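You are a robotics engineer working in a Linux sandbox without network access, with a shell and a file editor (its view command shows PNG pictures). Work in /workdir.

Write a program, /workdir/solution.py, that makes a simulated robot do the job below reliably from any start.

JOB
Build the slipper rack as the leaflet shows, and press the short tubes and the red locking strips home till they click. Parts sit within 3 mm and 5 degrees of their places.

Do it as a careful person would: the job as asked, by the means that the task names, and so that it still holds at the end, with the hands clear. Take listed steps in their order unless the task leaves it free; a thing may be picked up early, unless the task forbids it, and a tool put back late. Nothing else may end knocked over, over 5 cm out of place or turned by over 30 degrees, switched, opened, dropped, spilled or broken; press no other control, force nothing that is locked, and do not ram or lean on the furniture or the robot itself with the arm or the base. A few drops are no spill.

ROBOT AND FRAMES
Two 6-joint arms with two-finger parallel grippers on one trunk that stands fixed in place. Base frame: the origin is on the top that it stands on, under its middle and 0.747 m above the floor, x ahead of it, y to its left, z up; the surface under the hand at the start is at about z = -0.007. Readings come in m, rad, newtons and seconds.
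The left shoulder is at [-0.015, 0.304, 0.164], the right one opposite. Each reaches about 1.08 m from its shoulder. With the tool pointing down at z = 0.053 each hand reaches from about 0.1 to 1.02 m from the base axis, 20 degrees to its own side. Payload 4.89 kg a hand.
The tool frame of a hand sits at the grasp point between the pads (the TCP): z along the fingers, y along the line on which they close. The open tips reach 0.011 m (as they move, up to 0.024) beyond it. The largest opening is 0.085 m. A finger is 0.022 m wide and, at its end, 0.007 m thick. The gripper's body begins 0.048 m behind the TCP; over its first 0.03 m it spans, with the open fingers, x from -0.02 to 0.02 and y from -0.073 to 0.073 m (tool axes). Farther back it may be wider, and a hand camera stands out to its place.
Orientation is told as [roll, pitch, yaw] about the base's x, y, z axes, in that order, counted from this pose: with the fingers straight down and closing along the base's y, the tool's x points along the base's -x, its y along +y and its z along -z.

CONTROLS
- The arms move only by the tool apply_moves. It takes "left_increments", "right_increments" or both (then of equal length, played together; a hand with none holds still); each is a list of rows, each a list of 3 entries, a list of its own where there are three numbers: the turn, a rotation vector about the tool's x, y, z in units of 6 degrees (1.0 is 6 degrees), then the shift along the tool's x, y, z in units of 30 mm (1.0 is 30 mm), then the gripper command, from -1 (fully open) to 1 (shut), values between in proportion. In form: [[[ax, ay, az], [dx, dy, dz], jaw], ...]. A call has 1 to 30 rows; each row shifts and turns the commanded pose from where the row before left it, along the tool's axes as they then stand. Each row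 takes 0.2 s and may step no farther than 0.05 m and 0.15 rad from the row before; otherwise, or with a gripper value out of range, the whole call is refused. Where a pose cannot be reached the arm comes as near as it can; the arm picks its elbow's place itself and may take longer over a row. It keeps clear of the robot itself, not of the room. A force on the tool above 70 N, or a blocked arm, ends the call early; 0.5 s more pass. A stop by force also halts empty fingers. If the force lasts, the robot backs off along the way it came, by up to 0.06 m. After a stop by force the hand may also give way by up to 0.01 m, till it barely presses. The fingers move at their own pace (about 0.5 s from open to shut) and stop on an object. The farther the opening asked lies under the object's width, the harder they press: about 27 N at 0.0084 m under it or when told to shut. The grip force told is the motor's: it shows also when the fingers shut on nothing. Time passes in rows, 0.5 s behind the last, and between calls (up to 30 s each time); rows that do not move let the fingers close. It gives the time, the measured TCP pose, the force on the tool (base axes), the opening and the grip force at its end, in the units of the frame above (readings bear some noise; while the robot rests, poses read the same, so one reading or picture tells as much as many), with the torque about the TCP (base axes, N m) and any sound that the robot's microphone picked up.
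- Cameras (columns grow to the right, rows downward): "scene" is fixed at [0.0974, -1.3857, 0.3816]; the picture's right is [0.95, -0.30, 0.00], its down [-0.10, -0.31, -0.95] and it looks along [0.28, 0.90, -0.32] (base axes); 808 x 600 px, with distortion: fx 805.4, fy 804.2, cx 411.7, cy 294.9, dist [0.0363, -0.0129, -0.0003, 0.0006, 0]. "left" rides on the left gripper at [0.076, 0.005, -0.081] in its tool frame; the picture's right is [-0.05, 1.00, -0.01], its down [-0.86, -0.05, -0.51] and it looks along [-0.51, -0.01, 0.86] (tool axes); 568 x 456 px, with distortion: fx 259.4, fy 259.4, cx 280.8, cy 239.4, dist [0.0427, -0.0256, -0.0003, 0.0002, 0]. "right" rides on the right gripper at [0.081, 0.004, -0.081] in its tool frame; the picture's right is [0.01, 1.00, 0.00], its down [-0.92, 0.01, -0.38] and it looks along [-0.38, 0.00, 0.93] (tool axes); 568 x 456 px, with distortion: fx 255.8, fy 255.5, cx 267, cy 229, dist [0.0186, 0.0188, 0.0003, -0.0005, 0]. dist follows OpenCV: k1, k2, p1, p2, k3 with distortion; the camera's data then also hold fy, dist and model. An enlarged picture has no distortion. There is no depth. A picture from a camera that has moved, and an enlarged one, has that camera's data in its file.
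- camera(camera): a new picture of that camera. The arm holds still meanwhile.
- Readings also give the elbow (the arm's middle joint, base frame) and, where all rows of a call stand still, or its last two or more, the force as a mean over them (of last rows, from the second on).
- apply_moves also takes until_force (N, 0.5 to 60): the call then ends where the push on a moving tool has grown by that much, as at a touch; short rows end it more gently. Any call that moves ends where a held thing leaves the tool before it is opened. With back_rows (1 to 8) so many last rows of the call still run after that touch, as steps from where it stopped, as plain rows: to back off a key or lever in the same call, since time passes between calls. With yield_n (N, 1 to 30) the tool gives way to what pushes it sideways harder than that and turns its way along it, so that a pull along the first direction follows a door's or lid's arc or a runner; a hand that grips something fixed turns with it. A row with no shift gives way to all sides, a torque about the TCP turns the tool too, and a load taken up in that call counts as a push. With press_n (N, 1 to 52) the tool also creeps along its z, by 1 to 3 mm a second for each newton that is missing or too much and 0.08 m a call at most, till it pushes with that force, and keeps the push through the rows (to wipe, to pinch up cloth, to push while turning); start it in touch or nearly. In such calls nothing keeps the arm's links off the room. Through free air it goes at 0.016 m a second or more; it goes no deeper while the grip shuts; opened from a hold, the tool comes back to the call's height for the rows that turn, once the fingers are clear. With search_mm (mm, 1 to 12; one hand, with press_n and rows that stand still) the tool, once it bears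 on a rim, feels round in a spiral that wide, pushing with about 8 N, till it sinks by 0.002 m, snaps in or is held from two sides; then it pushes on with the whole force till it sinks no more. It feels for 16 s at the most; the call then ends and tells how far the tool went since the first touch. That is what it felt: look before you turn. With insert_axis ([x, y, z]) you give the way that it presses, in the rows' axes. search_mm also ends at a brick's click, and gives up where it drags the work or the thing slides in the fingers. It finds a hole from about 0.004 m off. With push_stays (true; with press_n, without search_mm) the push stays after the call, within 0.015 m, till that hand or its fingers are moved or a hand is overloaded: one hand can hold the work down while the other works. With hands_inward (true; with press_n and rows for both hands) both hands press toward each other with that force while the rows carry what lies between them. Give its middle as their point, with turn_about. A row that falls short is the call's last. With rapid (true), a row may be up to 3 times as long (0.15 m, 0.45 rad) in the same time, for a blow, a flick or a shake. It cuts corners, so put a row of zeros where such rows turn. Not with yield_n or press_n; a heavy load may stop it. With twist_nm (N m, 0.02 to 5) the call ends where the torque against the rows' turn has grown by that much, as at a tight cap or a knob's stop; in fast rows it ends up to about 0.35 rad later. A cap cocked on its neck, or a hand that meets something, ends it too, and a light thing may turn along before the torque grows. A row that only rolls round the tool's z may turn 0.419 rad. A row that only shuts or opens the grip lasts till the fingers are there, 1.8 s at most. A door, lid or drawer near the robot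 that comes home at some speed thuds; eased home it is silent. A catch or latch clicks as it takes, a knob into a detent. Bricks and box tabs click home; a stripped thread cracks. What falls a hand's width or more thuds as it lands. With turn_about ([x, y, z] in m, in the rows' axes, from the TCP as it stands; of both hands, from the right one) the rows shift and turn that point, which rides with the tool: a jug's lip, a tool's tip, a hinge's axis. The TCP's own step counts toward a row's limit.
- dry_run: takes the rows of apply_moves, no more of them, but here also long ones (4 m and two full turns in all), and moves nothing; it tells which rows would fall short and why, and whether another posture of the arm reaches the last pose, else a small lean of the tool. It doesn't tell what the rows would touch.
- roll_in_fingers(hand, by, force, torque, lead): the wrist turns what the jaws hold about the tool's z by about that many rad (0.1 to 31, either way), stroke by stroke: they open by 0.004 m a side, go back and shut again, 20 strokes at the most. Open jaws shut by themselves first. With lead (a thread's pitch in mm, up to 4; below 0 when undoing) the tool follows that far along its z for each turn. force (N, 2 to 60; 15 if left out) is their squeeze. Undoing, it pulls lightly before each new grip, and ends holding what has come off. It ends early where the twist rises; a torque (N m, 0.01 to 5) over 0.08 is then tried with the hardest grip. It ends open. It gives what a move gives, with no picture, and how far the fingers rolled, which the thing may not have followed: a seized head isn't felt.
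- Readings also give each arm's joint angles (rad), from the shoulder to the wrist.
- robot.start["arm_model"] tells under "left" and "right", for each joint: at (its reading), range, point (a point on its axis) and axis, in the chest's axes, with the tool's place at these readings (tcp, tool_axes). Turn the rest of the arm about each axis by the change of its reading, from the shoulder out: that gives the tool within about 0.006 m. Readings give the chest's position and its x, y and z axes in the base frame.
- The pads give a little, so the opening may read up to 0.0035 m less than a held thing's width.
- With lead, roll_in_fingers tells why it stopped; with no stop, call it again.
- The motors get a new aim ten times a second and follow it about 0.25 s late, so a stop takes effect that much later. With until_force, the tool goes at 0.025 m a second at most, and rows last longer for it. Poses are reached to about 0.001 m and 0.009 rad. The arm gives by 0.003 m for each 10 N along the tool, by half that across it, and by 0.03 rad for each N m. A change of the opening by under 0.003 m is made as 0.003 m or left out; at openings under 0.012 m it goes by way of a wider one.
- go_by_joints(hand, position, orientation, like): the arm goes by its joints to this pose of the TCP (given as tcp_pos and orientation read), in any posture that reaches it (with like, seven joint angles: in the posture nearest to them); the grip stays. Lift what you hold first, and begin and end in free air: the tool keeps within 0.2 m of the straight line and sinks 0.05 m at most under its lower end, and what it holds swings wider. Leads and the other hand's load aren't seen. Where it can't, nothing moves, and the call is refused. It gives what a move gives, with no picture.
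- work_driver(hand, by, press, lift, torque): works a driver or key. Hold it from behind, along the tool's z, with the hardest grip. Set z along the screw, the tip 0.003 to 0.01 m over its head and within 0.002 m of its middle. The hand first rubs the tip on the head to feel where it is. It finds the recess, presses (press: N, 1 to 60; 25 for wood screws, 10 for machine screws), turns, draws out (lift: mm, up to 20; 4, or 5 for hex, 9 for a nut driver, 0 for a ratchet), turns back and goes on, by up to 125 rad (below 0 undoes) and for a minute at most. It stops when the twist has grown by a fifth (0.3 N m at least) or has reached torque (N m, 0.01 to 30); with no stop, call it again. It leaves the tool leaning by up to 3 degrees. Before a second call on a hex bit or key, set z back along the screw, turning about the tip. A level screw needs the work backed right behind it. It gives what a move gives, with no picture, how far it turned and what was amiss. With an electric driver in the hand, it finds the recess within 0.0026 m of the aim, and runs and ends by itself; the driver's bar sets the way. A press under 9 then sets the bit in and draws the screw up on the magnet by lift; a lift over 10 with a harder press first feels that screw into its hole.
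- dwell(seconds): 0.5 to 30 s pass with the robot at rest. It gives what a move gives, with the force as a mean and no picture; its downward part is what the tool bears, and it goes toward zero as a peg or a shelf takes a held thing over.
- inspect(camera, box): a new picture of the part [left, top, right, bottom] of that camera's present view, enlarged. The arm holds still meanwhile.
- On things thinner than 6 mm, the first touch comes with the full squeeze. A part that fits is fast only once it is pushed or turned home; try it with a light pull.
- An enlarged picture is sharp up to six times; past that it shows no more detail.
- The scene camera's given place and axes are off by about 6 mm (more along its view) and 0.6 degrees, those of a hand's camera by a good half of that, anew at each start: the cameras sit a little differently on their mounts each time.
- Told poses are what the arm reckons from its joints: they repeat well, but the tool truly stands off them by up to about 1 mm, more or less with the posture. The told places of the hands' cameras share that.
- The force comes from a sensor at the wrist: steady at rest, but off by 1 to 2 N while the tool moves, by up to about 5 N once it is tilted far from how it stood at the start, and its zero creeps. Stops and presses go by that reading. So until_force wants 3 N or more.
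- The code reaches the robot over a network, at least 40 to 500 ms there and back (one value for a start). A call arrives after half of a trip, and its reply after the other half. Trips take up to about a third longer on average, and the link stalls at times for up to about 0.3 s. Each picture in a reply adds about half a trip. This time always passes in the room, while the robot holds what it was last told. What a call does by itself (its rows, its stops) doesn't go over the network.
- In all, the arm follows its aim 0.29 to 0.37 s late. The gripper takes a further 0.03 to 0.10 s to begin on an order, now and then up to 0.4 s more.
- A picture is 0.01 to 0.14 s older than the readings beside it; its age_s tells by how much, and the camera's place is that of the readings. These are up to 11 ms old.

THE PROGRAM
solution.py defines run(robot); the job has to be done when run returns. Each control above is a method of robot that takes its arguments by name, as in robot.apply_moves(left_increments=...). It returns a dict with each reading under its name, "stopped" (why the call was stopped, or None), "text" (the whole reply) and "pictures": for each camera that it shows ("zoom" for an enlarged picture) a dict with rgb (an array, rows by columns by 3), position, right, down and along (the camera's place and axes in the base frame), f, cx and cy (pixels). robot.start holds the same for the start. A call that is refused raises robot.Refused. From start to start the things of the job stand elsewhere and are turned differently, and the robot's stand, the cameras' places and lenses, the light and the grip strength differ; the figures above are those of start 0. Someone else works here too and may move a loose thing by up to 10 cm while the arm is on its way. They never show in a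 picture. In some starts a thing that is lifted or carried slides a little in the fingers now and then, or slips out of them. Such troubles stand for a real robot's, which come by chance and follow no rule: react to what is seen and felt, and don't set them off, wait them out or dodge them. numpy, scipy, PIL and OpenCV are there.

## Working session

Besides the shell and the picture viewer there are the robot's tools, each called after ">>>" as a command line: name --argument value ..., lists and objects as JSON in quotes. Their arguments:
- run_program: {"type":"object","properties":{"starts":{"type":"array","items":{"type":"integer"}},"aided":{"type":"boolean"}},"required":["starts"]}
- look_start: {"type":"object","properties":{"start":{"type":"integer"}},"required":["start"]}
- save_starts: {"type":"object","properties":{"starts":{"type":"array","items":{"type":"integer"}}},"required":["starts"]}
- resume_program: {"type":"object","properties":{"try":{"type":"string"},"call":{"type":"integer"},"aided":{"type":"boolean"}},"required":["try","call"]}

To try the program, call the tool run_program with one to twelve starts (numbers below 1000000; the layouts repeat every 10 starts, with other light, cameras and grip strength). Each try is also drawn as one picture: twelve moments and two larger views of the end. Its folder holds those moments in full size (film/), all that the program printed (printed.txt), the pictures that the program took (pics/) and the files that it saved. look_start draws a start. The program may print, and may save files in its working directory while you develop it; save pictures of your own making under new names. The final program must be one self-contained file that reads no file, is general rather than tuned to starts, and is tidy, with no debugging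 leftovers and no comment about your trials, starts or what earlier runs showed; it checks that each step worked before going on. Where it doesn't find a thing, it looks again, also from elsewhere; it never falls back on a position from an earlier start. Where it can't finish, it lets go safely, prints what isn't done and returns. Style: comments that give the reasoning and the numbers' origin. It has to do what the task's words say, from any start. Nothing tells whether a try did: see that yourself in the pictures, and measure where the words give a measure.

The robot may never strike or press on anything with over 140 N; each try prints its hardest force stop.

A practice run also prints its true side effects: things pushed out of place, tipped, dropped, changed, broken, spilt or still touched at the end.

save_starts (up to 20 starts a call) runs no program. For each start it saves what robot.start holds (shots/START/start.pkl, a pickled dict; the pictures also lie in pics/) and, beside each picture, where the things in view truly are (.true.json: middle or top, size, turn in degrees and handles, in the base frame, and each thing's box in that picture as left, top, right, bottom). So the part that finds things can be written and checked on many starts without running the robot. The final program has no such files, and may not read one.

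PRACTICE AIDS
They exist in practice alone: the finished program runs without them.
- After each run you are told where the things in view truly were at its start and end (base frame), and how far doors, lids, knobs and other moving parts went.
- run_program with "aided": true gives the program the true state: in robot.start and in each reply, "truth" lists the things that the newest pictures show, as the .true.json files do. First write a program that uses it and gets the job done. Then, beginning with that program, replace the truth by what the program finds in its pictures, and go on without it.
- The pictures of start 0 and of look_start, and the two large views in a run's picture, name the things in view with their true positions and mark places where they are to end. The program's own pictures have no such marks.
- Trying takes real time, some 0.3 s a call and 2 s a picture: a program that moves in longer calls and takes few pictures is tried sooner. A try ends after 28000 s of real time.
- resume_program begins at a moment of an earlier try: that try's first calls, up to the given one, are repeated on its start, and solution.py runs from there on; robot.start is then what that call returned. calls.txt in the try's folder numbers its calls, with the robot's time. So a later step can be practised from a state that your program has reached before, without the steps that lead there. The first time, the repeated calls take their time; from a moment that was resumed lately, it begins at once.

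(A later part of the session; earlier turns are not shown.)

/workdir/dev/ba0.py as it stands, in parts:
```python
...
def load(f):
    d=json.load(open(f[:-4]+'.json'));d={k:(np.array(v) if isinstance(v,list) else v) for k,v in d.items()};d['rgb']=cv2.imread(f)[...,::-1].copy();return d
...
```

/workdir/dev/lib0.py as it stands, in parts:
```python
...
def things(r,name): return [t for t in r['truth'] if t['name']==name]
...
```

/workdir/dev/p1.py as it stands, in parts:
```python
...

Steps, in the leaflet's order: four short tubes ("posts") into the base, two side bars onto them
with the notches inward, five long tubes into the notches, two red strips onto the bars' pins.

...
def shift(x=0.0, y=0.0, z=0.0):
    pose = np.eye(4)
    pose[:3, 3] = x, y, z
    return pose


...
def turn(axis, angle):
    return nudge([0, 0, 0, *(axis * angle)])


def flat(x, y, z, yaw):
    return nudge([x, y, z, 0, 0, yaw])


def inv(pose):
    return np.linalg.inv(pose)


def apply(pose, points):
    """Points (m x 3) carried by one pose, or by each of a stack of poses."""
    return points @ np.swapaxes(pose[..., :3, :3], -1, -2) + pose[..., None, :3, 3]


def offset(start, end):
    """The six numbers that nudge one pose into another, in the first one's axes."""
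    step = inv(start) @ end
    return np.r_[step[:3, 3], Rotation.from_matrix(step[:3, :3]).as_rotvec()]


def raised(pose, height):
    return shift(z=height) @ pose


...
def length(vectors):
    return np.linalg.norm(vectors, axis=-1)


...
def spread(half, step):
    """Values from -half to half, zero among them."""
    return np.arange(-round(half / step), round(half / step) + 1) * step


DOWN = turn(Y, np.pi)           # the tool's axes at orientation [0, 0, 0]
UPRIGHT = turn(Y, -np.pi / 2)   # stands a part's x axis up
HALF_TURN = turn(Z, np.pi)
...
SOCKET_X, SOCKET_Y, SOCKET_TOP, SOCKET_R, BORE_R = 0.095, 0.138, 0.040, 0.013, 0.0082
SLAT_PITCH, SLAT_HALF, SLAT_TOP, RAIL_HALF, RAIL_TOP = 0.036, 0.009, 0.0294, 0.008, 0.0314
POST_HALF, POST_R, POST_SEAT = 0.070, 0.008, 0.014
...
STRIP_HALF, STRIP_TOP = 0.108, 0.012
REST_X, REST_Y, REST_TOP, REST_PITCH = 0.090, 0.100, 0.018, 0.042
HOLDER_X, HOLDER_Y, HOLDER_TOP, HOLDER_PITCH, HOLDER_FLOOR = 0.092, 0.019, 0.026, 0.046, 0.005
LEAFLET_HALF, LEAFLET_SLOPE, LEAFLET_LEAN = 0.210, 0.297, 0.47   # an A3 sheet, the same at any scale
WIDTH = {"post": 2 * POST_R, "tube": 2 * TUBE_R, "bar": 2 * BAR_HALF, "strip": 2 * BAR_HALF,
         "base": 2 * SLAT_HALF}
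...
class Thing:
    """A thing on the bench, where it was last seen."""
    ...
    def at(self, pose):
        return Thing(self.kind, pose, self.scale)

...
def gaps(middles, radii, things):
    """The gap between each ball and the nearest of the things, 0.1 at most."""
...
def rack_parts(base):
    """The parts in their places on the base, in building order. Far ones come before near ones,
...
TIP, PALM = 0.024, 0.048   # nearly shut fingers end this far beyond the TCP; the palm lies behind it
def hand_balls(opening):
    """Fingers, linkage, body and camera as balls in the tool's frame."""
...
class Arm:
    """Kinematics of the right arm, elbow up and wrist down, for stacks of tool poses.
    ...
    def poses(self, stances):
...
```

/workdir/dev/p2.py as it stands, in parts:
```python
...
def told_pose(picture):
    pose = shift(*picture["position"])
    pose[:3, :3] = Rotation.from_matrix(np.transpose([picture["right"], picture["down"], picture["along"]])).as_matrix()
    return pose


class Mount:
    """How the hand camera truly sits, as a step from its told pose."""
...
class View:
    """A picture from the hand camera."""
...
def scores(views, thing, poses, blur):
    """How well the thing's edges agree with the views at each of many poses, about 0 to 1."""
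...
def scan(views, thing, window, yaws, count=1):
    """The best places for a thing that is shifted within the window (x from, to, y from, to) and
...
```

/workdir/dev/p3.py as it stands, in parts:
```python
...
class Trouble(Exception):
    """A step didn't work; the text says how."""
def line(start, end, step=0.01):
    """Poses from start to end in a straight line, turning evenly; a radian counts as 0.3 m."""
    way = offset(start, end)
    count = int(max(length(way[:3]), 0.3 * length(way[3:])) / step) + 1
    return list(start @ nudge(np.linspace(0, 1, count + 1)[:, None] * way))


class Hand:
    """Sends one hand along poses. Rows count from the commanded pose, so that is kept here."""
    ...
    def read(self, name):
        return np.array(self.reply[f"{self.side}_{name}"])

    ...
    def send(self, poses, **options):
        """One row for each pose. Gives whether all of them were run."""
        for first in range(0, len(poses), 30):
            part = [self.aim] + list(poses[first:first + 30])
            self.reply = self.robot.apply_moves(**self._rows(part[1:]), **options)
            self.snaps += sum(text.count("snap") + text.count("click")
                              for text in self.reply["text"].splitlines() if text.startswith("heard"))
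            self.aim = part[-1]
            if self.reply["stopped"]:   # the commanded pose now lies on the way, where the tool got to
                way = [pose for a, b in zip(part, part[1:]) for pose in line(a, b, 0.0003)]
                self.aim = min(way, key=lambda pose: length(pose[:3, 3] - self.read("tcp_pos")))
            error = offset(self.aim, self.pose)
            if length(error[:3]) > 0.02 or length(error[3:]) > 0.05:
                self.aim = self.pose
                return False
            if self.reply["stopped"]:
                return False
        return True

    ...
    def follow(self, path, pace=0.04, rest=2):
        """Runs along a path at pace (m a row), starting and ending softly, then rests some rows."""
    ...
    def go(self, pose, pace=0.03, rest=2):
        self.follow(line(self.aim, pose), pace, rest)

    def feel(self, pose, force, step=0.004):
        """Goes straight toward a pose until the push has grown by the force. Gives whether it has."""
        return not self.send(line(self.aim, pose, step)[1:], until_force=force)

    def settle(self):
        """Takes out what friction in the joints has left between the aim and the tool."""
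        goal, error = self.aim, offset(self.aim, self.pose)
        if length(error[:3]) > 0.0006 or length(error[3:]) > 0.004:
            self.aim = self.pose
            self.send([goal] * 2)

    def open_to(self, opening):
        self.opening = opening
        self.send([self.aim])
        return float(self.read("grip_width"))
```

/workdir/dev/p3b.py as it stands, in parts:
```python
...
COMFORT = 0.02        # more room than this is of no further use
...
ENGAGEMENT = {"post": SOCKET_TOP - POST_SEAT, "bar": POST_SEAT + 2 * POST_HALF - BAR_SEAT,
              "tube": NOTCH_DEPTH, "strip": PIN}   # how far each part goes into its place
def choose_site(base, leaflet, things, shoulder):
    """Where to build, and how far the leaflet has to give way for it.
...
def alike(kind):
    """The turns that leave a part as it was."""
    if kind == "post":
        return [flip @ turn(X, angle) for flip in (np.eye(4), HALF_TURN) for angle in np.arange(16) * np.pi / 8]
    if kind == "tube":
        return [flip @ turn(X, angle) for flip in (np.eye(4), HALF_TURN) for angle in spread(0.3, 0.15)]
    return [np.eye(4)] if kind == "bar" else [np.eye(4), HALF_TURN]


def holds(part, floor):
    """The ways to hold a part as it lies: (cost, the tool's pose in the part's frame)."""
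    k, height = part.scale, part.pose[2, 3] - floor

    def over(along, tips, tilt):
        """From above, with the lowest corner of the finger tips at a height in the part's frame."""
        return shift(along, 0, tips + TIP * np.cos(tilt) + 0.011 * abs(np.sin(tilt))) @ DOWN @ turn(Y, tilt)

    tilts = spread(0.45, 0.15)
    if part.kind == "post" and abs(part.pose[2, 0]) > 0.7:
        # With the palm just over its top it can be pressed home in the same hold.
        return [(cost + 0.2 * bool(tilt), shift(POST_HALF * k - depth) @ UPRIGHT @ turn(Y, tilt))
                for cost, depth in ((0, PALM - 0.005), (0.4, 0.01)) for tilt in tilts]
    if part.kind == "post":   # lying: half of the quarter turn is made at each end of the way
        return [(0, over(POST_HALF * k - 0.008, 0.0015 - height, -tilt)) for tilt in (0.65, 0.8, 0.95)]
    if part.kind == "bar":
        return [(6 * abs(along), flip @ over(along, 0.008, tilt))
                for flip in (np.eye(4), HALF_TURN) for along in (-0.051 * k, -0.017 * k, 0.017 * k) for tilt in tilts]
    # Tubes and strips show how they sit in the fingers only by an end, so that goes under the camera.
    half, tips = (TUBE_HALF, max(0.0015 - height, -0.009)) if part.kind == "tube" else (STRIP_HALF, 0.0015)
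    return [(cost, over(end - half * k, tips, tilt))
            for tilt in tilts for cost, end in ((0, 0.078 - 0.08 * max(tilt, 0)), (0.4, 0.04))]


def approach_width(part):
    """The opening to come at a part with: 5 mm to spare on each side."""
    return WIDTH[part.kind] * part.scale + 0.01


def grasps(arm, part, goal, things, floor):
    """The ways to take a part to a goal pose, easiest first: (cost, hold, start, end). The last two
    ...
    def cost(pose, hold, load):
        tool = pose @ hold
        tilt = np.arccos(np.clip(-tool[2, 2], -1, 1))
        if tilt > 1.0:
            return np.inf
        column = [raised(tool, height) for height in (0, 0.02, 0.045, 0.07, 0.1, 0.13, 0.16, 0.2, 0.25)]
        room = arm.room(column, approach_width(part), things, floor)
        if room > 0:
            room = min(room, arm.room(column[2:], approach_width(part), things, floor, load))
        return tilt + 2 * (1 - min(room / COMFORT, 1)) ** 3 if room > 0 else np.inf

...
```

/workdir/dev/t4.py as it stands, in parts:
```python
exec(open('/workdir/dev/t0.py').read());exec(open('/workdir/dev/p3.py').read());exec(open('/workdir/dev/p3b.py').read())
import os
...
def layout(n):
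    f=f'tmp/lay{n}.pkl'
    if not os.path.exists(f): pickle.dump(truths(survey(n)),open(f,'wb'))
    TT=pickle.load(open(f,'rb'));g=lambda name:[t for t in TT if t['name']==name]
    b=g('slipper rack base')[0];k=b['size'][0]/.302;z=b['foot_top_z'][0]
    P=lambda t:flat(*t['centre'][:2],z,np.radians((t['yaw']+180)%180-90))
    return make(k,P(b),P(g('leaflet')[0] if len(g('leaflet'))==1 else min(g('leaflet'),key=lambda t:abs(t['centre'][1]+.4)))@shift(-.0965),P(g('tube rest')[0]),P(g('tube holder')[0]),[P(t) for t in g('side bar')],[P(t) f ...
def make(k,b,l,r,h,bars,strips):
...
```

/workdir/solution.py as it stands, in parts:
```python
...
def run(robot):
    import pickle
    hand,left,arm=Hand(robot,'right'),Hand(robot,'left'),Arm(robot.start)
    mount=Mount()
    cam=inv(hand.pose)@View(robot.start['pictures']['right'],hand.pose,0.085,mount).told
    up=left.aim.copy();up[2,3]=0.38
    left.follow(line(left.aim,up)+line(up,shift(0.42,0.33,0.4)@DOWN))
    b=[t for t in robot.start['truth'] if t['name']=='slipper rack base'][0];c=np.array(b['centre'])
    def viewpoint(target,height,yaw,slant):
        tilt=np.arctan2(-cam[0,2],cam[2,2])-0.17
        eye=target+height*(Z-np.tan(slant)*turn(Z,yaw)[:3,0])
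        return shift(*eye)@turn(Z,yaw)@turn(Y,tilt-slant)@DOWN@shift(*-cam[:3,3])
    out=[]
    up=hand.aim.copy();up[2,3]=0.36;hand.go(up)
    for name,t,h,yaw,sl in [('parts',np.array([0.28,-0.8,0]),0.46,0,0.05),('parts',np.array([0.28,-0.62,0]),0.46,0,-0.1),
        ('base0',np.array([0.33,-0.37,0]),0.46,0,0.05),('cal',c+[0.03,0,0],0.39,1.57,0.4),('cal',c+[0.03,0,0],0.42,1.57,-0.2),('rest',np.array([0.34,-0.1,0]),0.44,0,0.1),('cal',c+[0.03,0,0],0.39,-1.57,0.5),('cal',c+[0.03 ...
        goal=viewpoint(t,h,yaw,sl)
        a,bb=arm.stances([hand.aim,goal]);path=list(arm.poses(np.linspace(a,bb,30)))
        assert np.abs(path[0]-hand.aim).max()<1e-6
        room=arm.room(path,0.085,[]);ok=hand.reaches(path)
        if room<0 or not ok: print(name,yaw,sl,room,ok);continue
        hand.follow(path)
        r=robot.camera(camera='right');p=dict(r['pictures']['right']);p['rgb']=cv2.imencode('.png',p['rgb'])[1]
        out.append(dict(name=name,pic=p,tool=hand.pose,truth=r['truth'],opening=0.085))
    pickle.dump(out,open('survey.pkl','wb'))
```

View /workdir/tmp/a.png

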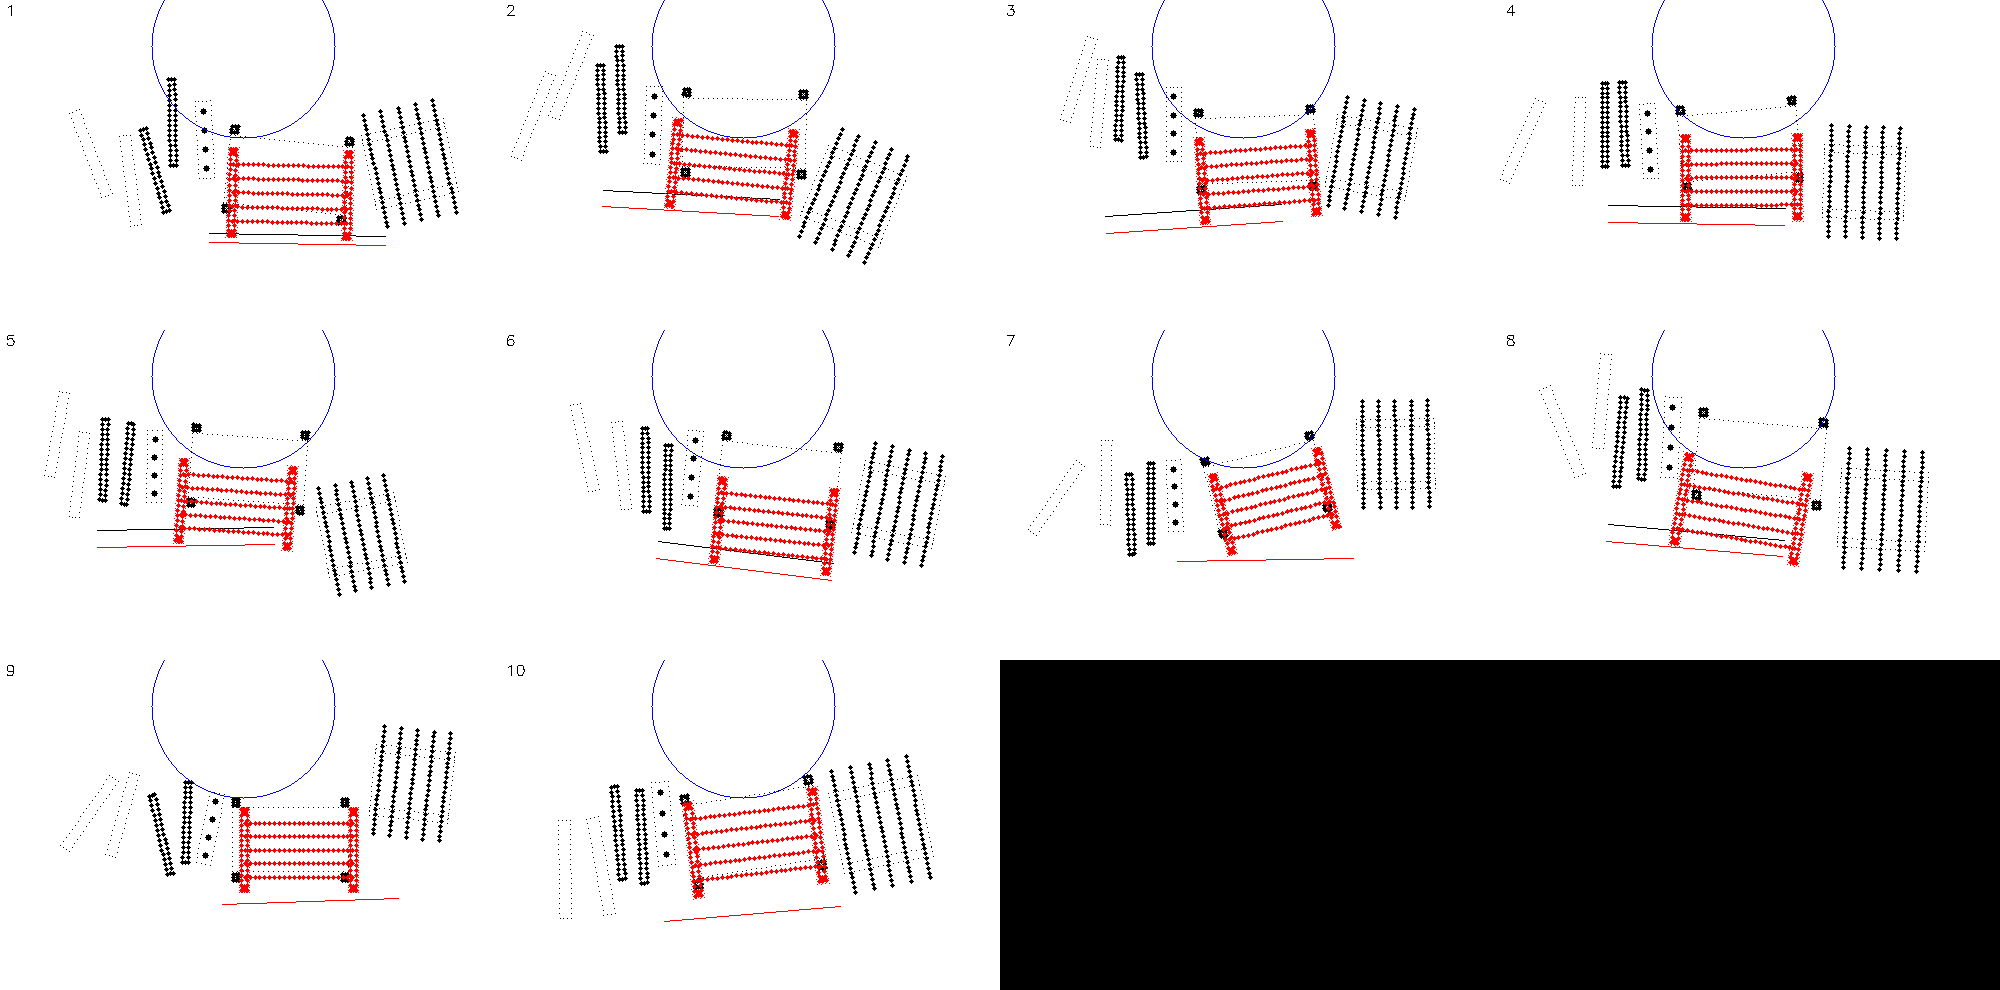

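```bash
cd /workdir && cat > dev/p4.py <<'E'


# ------------------------------------------------------------------------- looking and travelling

CRUISE = 0.26   # hand and load travel above this; the tallest things on the bench are bottles of 0.23
ON_BENCH = (0.01, 0.01, 0, 0, 0, 0.05)                   # how far a pose is in doubt
IN_HAND = (0.004, 0.0005, 0.002, 0.003, 0.02, 0.003)     # the pads leave a part free in their plane only
IN_RACK = (0.002, 0.002, 0.002, 0.02, 0.02, 0.02)


class Workplace:
    """Keeps track of the things on the bench, and takes the right hand safely among them."""

    def __init__(self, robot):
        self.robot, self.hand, self.arm, self.mount = robot, Hand(robot, "right"), Arm(robot.start), Mount()
        self.camera = inv(self.hand.pose) @ told_pose(robot.start["pictures"]["right"])
        self.things, self.base, self.floor = [], None, -0.007
        self.load = self.hold = None   # the part in the hand, and the tool's pose in its frame

    def every(self, kind):
        return [thing for thing in self.things if thing.kind == kind]

    def besides(self, *left_out):
        return [thing for thing in self.things if thing not in left_out]

    def move(self, thing, pose):
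        """Notes a thing's new pose; what stands in it has moved along."""
        for other in self.things:
            if other.on is thing:
                other.pose = pose @ inv(thing.pose) @ other.pose
        thing.pose = pose

    def load_balls(self):
        return self.load.at(inv(self.hold)).balls() if self.load else np.zeros((0, 4))

    def room(self, poses, *touched):
        return self.arm.room(poses, self.hand.read("grip_width"), self.besides(self.load, *touched),
                             self.floor, self.load_balls())

    def route(self, start, goal):
        """The path up, across and down with the most room, the lower and shorter if it has enough."""
        balls = np.vstack([hand_balls(self.hand.opening), self.load_balls()])
        lifts = [self.floor + CRUISE - (apply(pose, balls[:, :3])[:, 2] - balls[:, 3]).min() for pose in (start, goal)]
        options = []
        for extra, bow in itertools.product((0, 0.06, 0.12), (0, 0.08, 0.16)):
            first, last = (raised(pose, max(lift + extra, 0)) for pose, lift in zip((start, goal), lifts))
            stances = np.linspace(*self.arm.stances([first, last]), 40)
            stances[:, 1] += bow * np.sin(np.linspace(0, np.pi, 40))   # swings a long load wide of the arm
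            across = list(self.arm.poses(stances))
            options.append((self.room(across), line(start, first) + across + line(last, goal)))
            if options[-1][0] > COMFORT:
                break
        return max(options, key=lambda option: round(option[0], 3))[1]

    def travel(self, goal):
        """Takes the hand to a pose if there is a free way. Gives whether there was."""
        start = self.hand.aim
        near = length((goal - start)[:2, 3]) < 0.1 and length(offset(start, goal)[3:]) < 0.6
        path = line(start, goal)
        if not near or self.room(path) < 0.9 * min(self.room([start, goal]), COMFORT):
            path = self.route(start, goal)
        if self.room(path) < min(0, self.room([start]) - 0.001) or not self.hand.reaches(path):
            return False
        self.hand.follow(path, 0.03 if self.load else 0.04)
        return True

    def look(self):
        picture = self.robot.camera(camera="right")["pictures"]["right"]
        view = View(picture, told_pose(picture) @ inv(self.camera), self.hand.read("grip_width"), self.mount)
        if self.load:
            self.load.pose = view.tool @ inv(self.hold)
        return view

    def look_at(self, spot, height, yaw=0.0, slant=0.0):
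        """A view of a spot (x, y) on the bench in a list, empty if the hand can't get there. The spot
        comes to lie a little above the picture's middle, clear of the fingers."""
        tilt = np.arctan2(-self.camera[0, 2], self.camera[2, 2]) - 0.17
        for outward, higher in ((0, 0), (0.06, 0.03), (0.14, 0.06)):
            eye = [*spot[:2], self.floor] + (height + higher) * (Z - np.tan(slant) * turn(Z, yaw)[:3, 0])
            pose = (flat(*eye + outward * X, yaw) @ turn(Y, tilt - slant) @ DOWN @ shift(*-self.camera[:3, 3]))
            if self.room([pose]) > 0 and self.travel(pose):
                return [self.look()]
        return []

    def track(self, thing, views, freedom=ON_BENCH):
        """Refits a thing near where it was. Gives whether it is there."""
        trial = thing.at(thing.pose)
        if fit(views, trial, freedom, self.besides(thing, thing.on), (0.006, 0.003, 0.002, 0.001)).max() < 0.5:
            return False
        self.move(thing, trial.pose)
        return True

    def sightings(self, thing, views, window, yaws, count=4):
        """Things like this one within the window that are none of the others, the plainest first."""
        found = []
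        for _, pose in scan(views, thing, window, yaws, count):
            trial = thing.at(pose)
            share = fit(views, trial, ON_BENCH, (), (0.008, 0.005, 0.003, 0.002, 0.001)).max()
            if share > 0.6:
                found.append((share + scores(views, trial, trial.pose[None], 0)[0], trial))
        known = [other for other in self.every(thing.kind) if other is not thing]
        fresh = []
        for _, trial in sorted(found, key=lambda pair: -pair[0]):
            if gaps(trial.pose[None, :3, 3], 0, known + fresh)[0] > 0.004:
                fresh.append(trial)
        return fresh

    def locate(self, thing, yaw=0.0):
        """Looks for a thing from above, as someone may have moved it by 10 cm; if need be, again
        from other sides. Gives whether it was found."""
        x, y = thing.pose[:2, 3]
        for height, way, slant in ((0.38, yaw, 0), (0.46, 0, 0.1), (0.46, 1.5, 0.2), (0.46, -1.5, 0.2)):
            views = self.look_at((x, y), height, way, slant)
            if views and thing is self.base and self.track(thing, views):
                return True
            found = views and self.sightings(thing, views, (x - 0.13, x + 0.13, y - 0.13, y + 0.13), spread(0.8, 0.025))
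            if found:
                self.move(thing, found[0].pose)
                return True
        return False

    def take_stock(self, views):
        """Finds everything else in the views, once the base is known. Gives whether all is there."""
        k, (x, y) = self.base.scale, self.base.pose[:2, 3]
        self.things, bench = [self.base], (0.05, 0.6, -1.05, 0.15)
        for kind, number, window, turns in (("holder", 1, bench, 1.6), ("rest", 1, bench, 1.6), ("bar", 2, bench, np.pi),
                                            ("strip", 2, bench, 1.6),
                                            ("leaflet", 1, (x + 0.11, x + 0.35, y - 0.3, y + 0.3), 0.4)):
            found = self.sightings(Thing(kind, shift(z=self.floor), k), views, window, spread(turns, 0.025), 8)[:number]
            self.things += found
        for holder in self.every("holder"):
            self.things += [Thing("post", holder.pose @ shift(i * HOLDER_PITCH * k, 0, (HOLDER_FLOOR + POST_HALF) * k)
                                  @ UPRIGHT, k, holder) for i in (-1.5, -0.5, 0.5, 1.5)]
        for rest in self.every("rest"):
            self.things += [Thing("tube", rest.pose @ shift(0, i * REST_PITCH * k, REST_TOP * k), k, rest)
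                            for i in range(-2, 3)]
        return len(self.things) == 17

    def survey(self):
        """Finds the kit. The base, seen from many sides, also tells the kit's scale, the bench's
        height and how the camera truly sits."""
        self.hand.go(raised(self.hand.aim, max(0.36 - self.hand.aim[2, 3], 0)))
        for attempt in range(3):
            views = [view for y in (-0.8, -0.6, -0.37, -0.1)
                     for view in self.look_at((0.3 + 0.03 * attempt, y + 0.04 * attempt), 0.46, 0, 0.05)]
            (_, pose), k = max(((scan(views[-3:], Thing("base", shift(z=self.floor), k), (0.15, 0.55, -0.6, -0.15),
                                      spread(0.8, 0.03))[0], k) for k in np.arange(0.88, 1.13, 0.03)),
                               key=lambda option: option[0][0])
            self.base = Thing("base", pose, k)
            reaches = (0.012, 0.008, 0.005, 0.003, 0.002, 0.001, 0.001)
            fit(views[-3:], self.base, (0.02, 0.02, 0.005, 0, 0, 0.1), (), reaches, calibrate=True)
            self.floor = self.base.pose[2, 3]
            self.take_stock(views)
            slanted = [view for yaw, slant in ((1.57, 0.4), (1.57, -0.2), (-1.57, 0.5), (-1.57, -0.2))
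                       for view in self.look_at(self.base.pose[:2, 3] + [0.03, 0], 0.41, yaw, slant)]
            shares = fit(views[-3:] + slanted, self.base, (0.02, 0.02, 0.02, 0, 0, 0.1), self.every("post"), reaches,
                         calibrate=True)
            self.floor = self.base.pose[2, 3]
            if len(slanted) > 2 and shares.min() > 0.6 and self.take_stock(views):
                return
            self.mount.error = np.eye(4)
        raise Trouble("not all of the kit was found")


# -------------------------------------------------------------------------------------- building

TOUCH = 8      # N; well over the sensor's 2 N of error in motion, well under what makes the grip slip
PRESS = 58     # N; clicks take up to 49 N, and the arm stops by itself at 70 N


class Builder(Workplace):
    def push_leaflet(self, distance):
        """Pushes the leaflet back with both finger tips, low down so that it doesn't tip."""
        leaflet, hand = self.every("leaflet")[0], self.hand
        hand.open_to(0.085)
        for height, tilt in itertools.product((0.045, 0.06, 0.08), (0, 0.2)):
            touch = leaflet.pose @ shift(height * np.tan(LEAFLET_LEAN), 0, height) @ turn(Y, tilt) @ DOWN @ shift(0.011, 0, -0.011)
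            start, end = (shift(*leaflet.pose[:3, 0] * way) @ touch for way in (-0.008, distance))
            if self.room(line(start, end), leaflet) > 0.01 and self.travel(raised(start, 0.03)):
                hand.feel(start, TOUCH)
                hand.feel(end, 2 * TOUCH)
                hand.go(raised(hand.aim, 0.04))
                self.move(leaflet, leaflet.pose @ shift(distance))
                return

    def make_room(self):
        """Slides the base out of the shoulder housing's sweep."""
        base, hand, leaflet = self.base, self.hand, self.every("leaflet")[0]
        site, push = choose_site(base, leaflet, self.besides(base, leaflet), self.arm.shoulder)
        if push:
            self.push_leaflet(push)
        for _ in range(3):
            way = offset(base.pose, site)
            if length(way[:3]) + SOCKET_Y * abs(way[5]) < 0.005:
                return
            self.grip(base, site)
            hand.feel(site @ inv(base.pose) @ hand.aim, 2 * TOUCH)
            self.release()
            if not self.locate(base, self.tool_yaw(hand.aim)):
                raise Trouble("the base was lost from sight")
        raise Trouble("the base didn't slide")

    @staticmethod
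    def tool_yaw(pose):
        return np.arctan2(-pose[0, 1], pose[1, 1])

    def plan(self, part, goal):
        """The easiest grasp that the controller agrees to."""
        verdicts = {}
        for _, hold, start, end in grasps(self.arm, part, goal, self.besides(part), self.floor):
            for pose in (start @ hold, end @ hold):
                if pose.tobytes() not in verdicts:
                    verdicts[pose.tobytes()] = self.hand.reaches(self.route(self.hand.aim, pose))
                if not verdicts[pose.tobytes()]:
                    break
            else:
                return hold, inv(part.pose) @ start, inv(goal) @ end
        raise Trouble(f"no grasp of a {part.kind} is within reach")

    def grip(self, part, goal):
        """Shuts the fingers on a part so that it can be taken to the goal. Gives the turn of the goal
        that suits the hold."""
        hand = self.hand
        for _ in range(5):
            hold, same, suited = self.plan(part, goal)
            planned = part.pose
            hand.open_to(0.085)
            if not self.locate(part.on or part, self.tool_yaw(part.pose @ same @ hold)):
                raise Trouble(f"a {part.kind} was not found")
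            if length((part.pose - planned)[:3, 3]) > 0.005:
                continue
            hand.open_to(approach_width(part))
            above = raised(part.pose @ same @ hold, 0.085 if part.kind == "post" else 0.055)
            if not self.travel(above):
                continue
            view = self.look()
            if not self.track(part.on if part.kind == "post" and part.on else part, [view]):
                continue
            grasp = part.pose @ same @ hold @ inv(view.tool) @ hand.aim
            hand.go(raised(grasp, above[2, 3] - grasp[2, 3] - 0.01), rest=0)
            if not hand.feel(grasp, TOUCH) and abs(hand.open_to(0) - WIDTH[part.kind] * part.scale) < 0.004:
                self.load, self.hold = part, hold
                part.pose, part.on = part.pose @ same, None
                return suited
            hand.open_to(approach_width(part))
            hand.go(above)
        raise Trouble(f"a {part.kind} could not be gripped")

    def release(self):
        hand, part = self.hand, self.load
        hand.relax()
        self.move(part, hand.pose @ inv(self.hold))
        self.load = None
        hand.open_to(approach_width(part))
        hand.go(raised(hand.aim, 0.085 if part.kind == "post" else 0.055), 0.015)

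    def press(self, clicks):
        """Pushes down harder and harder till the count of clicks is reached. Gives whether it was."""
        hand, start = self.hand, self.hand.pose[2, 3]
        while hand.snaps < clicks and hand.read("wrist_force")[2] < PRESS - 4 and hand.pose[2, 3] > start - 0.03:
            # The arm gives by 3 mm for 10 N.
            hand.feel(raised(hand.aim, -0.003), max(PRESS - hand.read("wrist_force")[2], 4), 0.001)
        hand.relax()
        return hand.snaps >= clicks

    def gauge(self, view):
        """Measures how the part sits in the fingers."""
        part = self.load
        share = fit([view], part, IN_HAND)[0]
        self.hold = inv(part.pose) @ view.tool
        return share > 0.4

    def set_in(self, slot):
        """Lowers the load into its place, told in the base's frame. Gives whether it went in."""
        part, hand, base = self.load, self.hand, self.base
        engagement = ENGAGEMENT[part.kind] * part.scale
        if not self.travel(raised(base.pose @ slot @ self.hold, engagement + 0.02)):
            raise Trouble(f"there is no way to the place of a {part.kind}")
        for _ in range(4):
            for _ in range(3):
                view = self.look()
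                self.gauge(view)
                self.track(base, [view])
                hover = raised(base.pose @ slot, engagement + 0.005)
                error = offset(part.pose, hover)
                hand.go(hover @ inv(part.pose) @ hand.aim)
                if length(error[:3]) + 0.1 * length(error[3:]) < 0.0015:
                    break
            hand.feel(raised(hand.aim, -engagement - 0.011), TOUCH, 0.002)
            height = (hand.pose @ inv(self.hold) - base.pose @ slot)[2, 3]
            if height < 0.004 or part.kind == "strip":
                return True
            hand.go(raised(hand.aim, engagement + 0.008 - height), 0.01)
        return False

    def build_in(self, kind, slot):
        hand, base = self.hand, self.base
        part = [thing for thing in self.every(kind) if thing.on is not base][0]
        slot = slot @ self.grip(part, base.pose @ slot)
        hand.go(raised(hand.aim, 0.045), 0.01, rest=0)
        clicks = hand.snaps
        if not self.set_in(slot):
            raise Trouble(f"a {kind} didn't go in")
        if kind == "post" and not self.press(clicks + 1):
            raise Trouble("a post didn't click")
        self.release()
        part.on = base
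        view = self.look()
        self.track(base, [view])
        self.track(part, [view], IN_RACK)
        if kind == "strip":
            hand.open_to(0)
            for along in (SOCKET_X, -SOCKET_X):
                touch = base.pose @ slot @ shift(along * part.scale, 0, STRIP_TOP * part.scale + TIP) @ DOWN
                if self.travel(raised(touch, 0.015)):
                    hand.feel(raised(touch, -0.005), TOUCH, 0.002)
                    self.press(hand.snaps + 1)
                    hand.go(raised(touch, 0.04))

    def build(self):
        self.survey()
        self.make_room()
        for place in rack_parts(self.base.at(np.eye(4))):
            self.build_in(place.kind, place.pose)
        self.look_at(self.base.pose[:2, 3], 0.46)


def park_left(robot):
    """The left hand starts over the long tubes; it goes up and to its own side."""
    left = Hand(robot, "left")
    up = raised(left.aim, max(0.38 - left.aim[2, 3], 0))
    left.follow(line(left.aim, up) + line(up, shift(0.42, 0.33, 0.4) @ DOWN))


def run(robot):
    try:
        park_left(robot)
        Builder(robot).build()
    except Trouble as trouble:
        print("Not done:", trouble)
E
python3 - <<'E'
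s=open('/workdir/dev/p3.py').read()
a=s.index("    def settle");b=s.index("    def open_to")
s=s[:a]+'''    def relax(self):
        """Takes the push off: the aim comes back up to where the tool is."""
        self.go(raised(self.aim, self.pose[2, 3] - self.aim[2, 3]))

'''+s[b:]
s=s.replace("length(error[:3]) > 0.02 or","length(error[:3]) > 0.026 or")
open('/workdir/dev/p3.py','w').write(s)
s=open('/workdir/dev/p3b.py').read()
s=s.replace('''    return [np.eye(4)] if kind == "bar" else [np.eye(4), HALF_TURN]''','''    return [np.eye(4), HALF_TURN] if kind == "strip" else [np.eye(4)]''')
s=s.replace('''    if part.kind == "bar":
        return [(6''','''    if part.kind == "base":   # by a slat
        return [(0.1 * slat, shift(slat * SLAT_PITCH * k) @ turn(Z, way) @ over(0, SLAT_TOP * k - 0.009, 0))
                for slat in range(3) for way in (np.pi / 2, -np.pi / 2)]
    if part.kind == "bar":
        return [(6''')
s=s.replace('''        if room > 0:
            room = min''','''        if room > 0 and part.kind != "base":   # which is only slid
            room = min''')
open('/workdir/dev/p3b.py','w').write(s)
E
cat > dev/build.sh <<'E'
#!/bin/bash
# build.sh [extra dev file]
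cd /workdir; cat dev/p1.py dev/p2.py dev/p3.py dev/p3b.py dev/p4.py > solution.py
for f in "$@"; do cat $f >> solution.py; done
python3 -c "import ast;ast.parse(open('solution.py').read())"
E
cat > dev/x_log.py <<'E'


# ---- dev hooks
import pickle, time, traceback, sys
np.set_printoptions(precision=4, suppress=True, linewidth=200)
LOG=[];FITS=[];PICS={};STATE={};CUR={'n':0,'B':None,'truth':None}
def log(*a): LOG.append('%3d '%CUR['n']+' '.join(str(x) for x in a))
def mm(v): return '['+' '.join('%.1f'%(x*1000) for x in np.ravel(v))+']'
TN={'bar':'side bar','strip':'locking strip','holder':'tube holder','rest':'tube rest','tube':'long tube','post':'short tube','leaflet':'leaflet','base':'slipper rack base'}
def terr(th):
    c=[t for t in CUR['truth'] or [] if t['name']==TN[th.kind]]
    if not c: return ''
    p=apply(th.pose,np.array([{'base':(0,0,.02),'bar':(0,0,.02),'strip':(0,0,.006),'holder':(0,0,.013),'rest':(0,0,.009),'leaflet':(.0965/th.scale,0,.1325/th.scale)}.get(th.kind,(0,0,0))])*th.scale)[0]
    t=min(c,key=lambda t:length(p-t['centre']));return 'TRUE-ERR '+mm(p-t['centre'])
class Spy:
    def __init__(s,r): s.r=r;s.start=r.start;s.Refused=r.Refused
    def __getattr__(s,name):
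        f=getattr(s.r,name)
        def g(**k):
            CUR['n']+=1
            r=f(**k)
            if name in('camera','inspect'): CUR['truth']=r.get('truth')
            if name=='dry_run' and 'right hand would fall short' in r: log('DRY',str(r['right hand would fall short'])[:150])
            if name=='apply_moves':
                h=[t for t in r['text'].splitlines() if t.startswith('heard')]
                if h or r['stopped'] or 'until_force' in k: log('  mv',mm(r['right_tcp_pos']),'F',np.round(r['right_wrist_force'],1),'T',np.round(r['right_ft_torque'],2),'w',mm(r['right_grip_width']),h or '',(r['stopped'] or '')[:60])
            return r
        return g
_vi=View.__init__
def _v(self,picture,tool,opening,mount):
    _vi(self,picture,tool,opening,mount);self.n=CUR['n'];PICS[self.n]=(tool,float(opening))
View.__init__=_v
_fit=fit
def fit(views,thing,freedom,others=(),*a,**k):
    p=thing.pose;r=_fit(views,thing,freedom,others,*a,**k);who=sys._getframe(1).f_code.co_name
    if who!='sightings':
        log('  fit',who,thing.kind,r.round(2),mm(offset(p,thing.pose)),terr(thing))
        FITS.append(dict(n=[v.n for v in views],who=who,kind=thing.kind,k=thing.scale,before=p,after=thing.pose,mount=views[0].mount.error,freedom=freedom,others=[(o.kind,o.pose) for o in others]))
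    return r
def snapshot(B):
    ix=lambda t:None if t is None else B.things.index(t)
    d={k:v for k,v in B.__dict__.items() if k not in('robot','hand','arm','mount','things','base','load')}
    return dict(d=pickle.loads(pickle.dumps(d)),things=[{**t.__dict__,'on':ix(t.on)} for t in B.things],load=ix(B.load),mount=B.mount.error,hand={k:v for k,v in B.hand.__dict__.items() if k not in('robot','reply')},shoulder=B.arm.shoulder)
def wrap(cls,name,quiet=False):
    f=getattr(cls,name)
    def g(self,*a,**k):
        CUR['B']=self
        if name=='build_in': STATE[CUR['n']]=snapshot(self)
        d=' '.join(x.kind if isinstance(x,Thing) else x if isinstance(x,str) else mm(x[:3,3]) if getattr(x,'shape',0)==(4,4) else '' for x in a)
        p=a[0].pose if a and isinstance(a[0],Thing) else None
        if not quiet: log('>',name,d)
        r=f(self,*a,**k)
        if name=='plan': log('  hold',mm(r[0][:3,3]),'stance',self.arm.stances([a[0].pose@r[1]@r[0],a[1]@r[2]@r[0]]).round(2).tolist())
        elif name=='locate': log('  locate',d,r,mm(offset(p,a[0].pose)),terr(a[0]))
        elif name=='take_stock': log('  stock',r,[(t.kind,mm(t.pose[:2,3])) for t in self.things if t.on is None],'k %.4f'%self.base.scale,mm(self.floor))
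        elif r is False or r is np.False_: log('  FAILED',name,d)
        return r
    setattr(cls,name,g)
for _n in ('push_leaflet','make_room','build_in','set_in','press'): wrap(Builder,_n)
for _n in ('plan','locate','travel','take_stock','track'): wrap(Builder,_n,True)
_run=run
def run(robot):
    t=time.time()
    try: _run(Spy(robot))
    except Exception: print(traceback.format_exc())
    finally:
        open('log.txt','w').write('\n'.join(LOG)+'\n');pickle.dump(dict(fits=FITS,pics=PICS,state=STATE),open('log.pkl','wb'));print('calls',CUR['n'],'real %.0fs'%(time.time()-t))
E
dev/build.sh dev/x_log.py && echo ok
```

```text
ok
```

>>> run_program --starts '[4]' --aided true

```text
start 4: the program ran to its end; ended at 607 s after 319 calls; force stops 0; side effects: rack rail is still touched; picture: runs/010_start4/film.png
truly, at the start (base frame, m): slipper rack base middle [0.293, -0.43, 0.01], turned -85.0 degrees; side bar middle [0.245, -0.705, 0.011], turned -88.0 degrees; side bar middle [0.247, -0.75, 0.011], turned -90.0 degrees; long tube middle [0.386, -0.051, 0.008], turned 178.0 degrees; long tube middle [0.385, -0.091, 0.008], turned 178.0 degrees; long tube middle [0.384, -0.134, 0.008], turned 178.0 degrees; long tube middle [0.383, -0.173, 0.008], turned 178.0 degrees; long tube middle [0.382, -0.213, 0.008], turned 178.0 degrees; short tube middle [0.219, -0.648, 0.064], turned 130.0 degrees; short tube middle [0.264, -0.646, 0.064], turned 6.0 degrees; short tube middle [0.308, -0.644, 0.064], turned -36.0 degrees; short tube middle [0.353, -0.642, 0.064], turned -161.0 degrees; locking strip middle [0.287, -0.812, -0.003], turned -92.0 degrees; locking strip middle [0.286, -0.946, -0.003], turned -114.0 degrees; tube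 rest middle [0.384, -0.133, 0.0], turned -92.0 degrees; shine brush middle [0.33, 0.039, 0.014], turned 21.0 degrees
truly, at the end (base frame, m): slipper rack base middle [0.376, -0.423, 0.01], turned -89.0 degrees; side bar middle [0.373, -0.289, 0.142], turned -89.0 degrees; side bar middle [0.378, -0.556, 0.142], turned 91.0 degrees; long tube middle [0.386, -0.051, 0.008], turned 178.0 degrees; long tube middle [0.385, -0.091, 0.008], turned 178.0 degrees; long tube middle [0.384, -0.134, 0.008], turned 178.0 degrees; long tube middle [0.409, -0.421, 0.164], turned -88.0 degrees; long tube middle [0.442, -0.422, 0.149], turned -89.0 degrees; short tube middle [0.465, -0.288, 0.073], turned -29.0 degrees; short tube middle [0.47, -0.555, 0.073], turned -107.0 degrees; short tube middle [0.282, -0.291, 0.073], turned 165.0 degrees; short tube middle [0.286, -0.558, 0.073], turned -163.0 degrees; locking strip middle [0.287, -0.812, -0.003], turned -92.0 degrees; locking strip middle [0.286, -0.946, -0.003], turned -114.0 degrees; leaflet middle [0.579, -0.534, 0.124], turned -91.0 degrees; tube rest middle [0.384, -0.133, 0.0], turned -92.0 degrees
truly, parts that move: brown mailer left inner wall turns from 90 (shut) to 0 (open) degrees: 0 at the start, 0 to 0 on the way, 0 at the end
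Not done: a tube didn't go in
calls 319 real 525s
```

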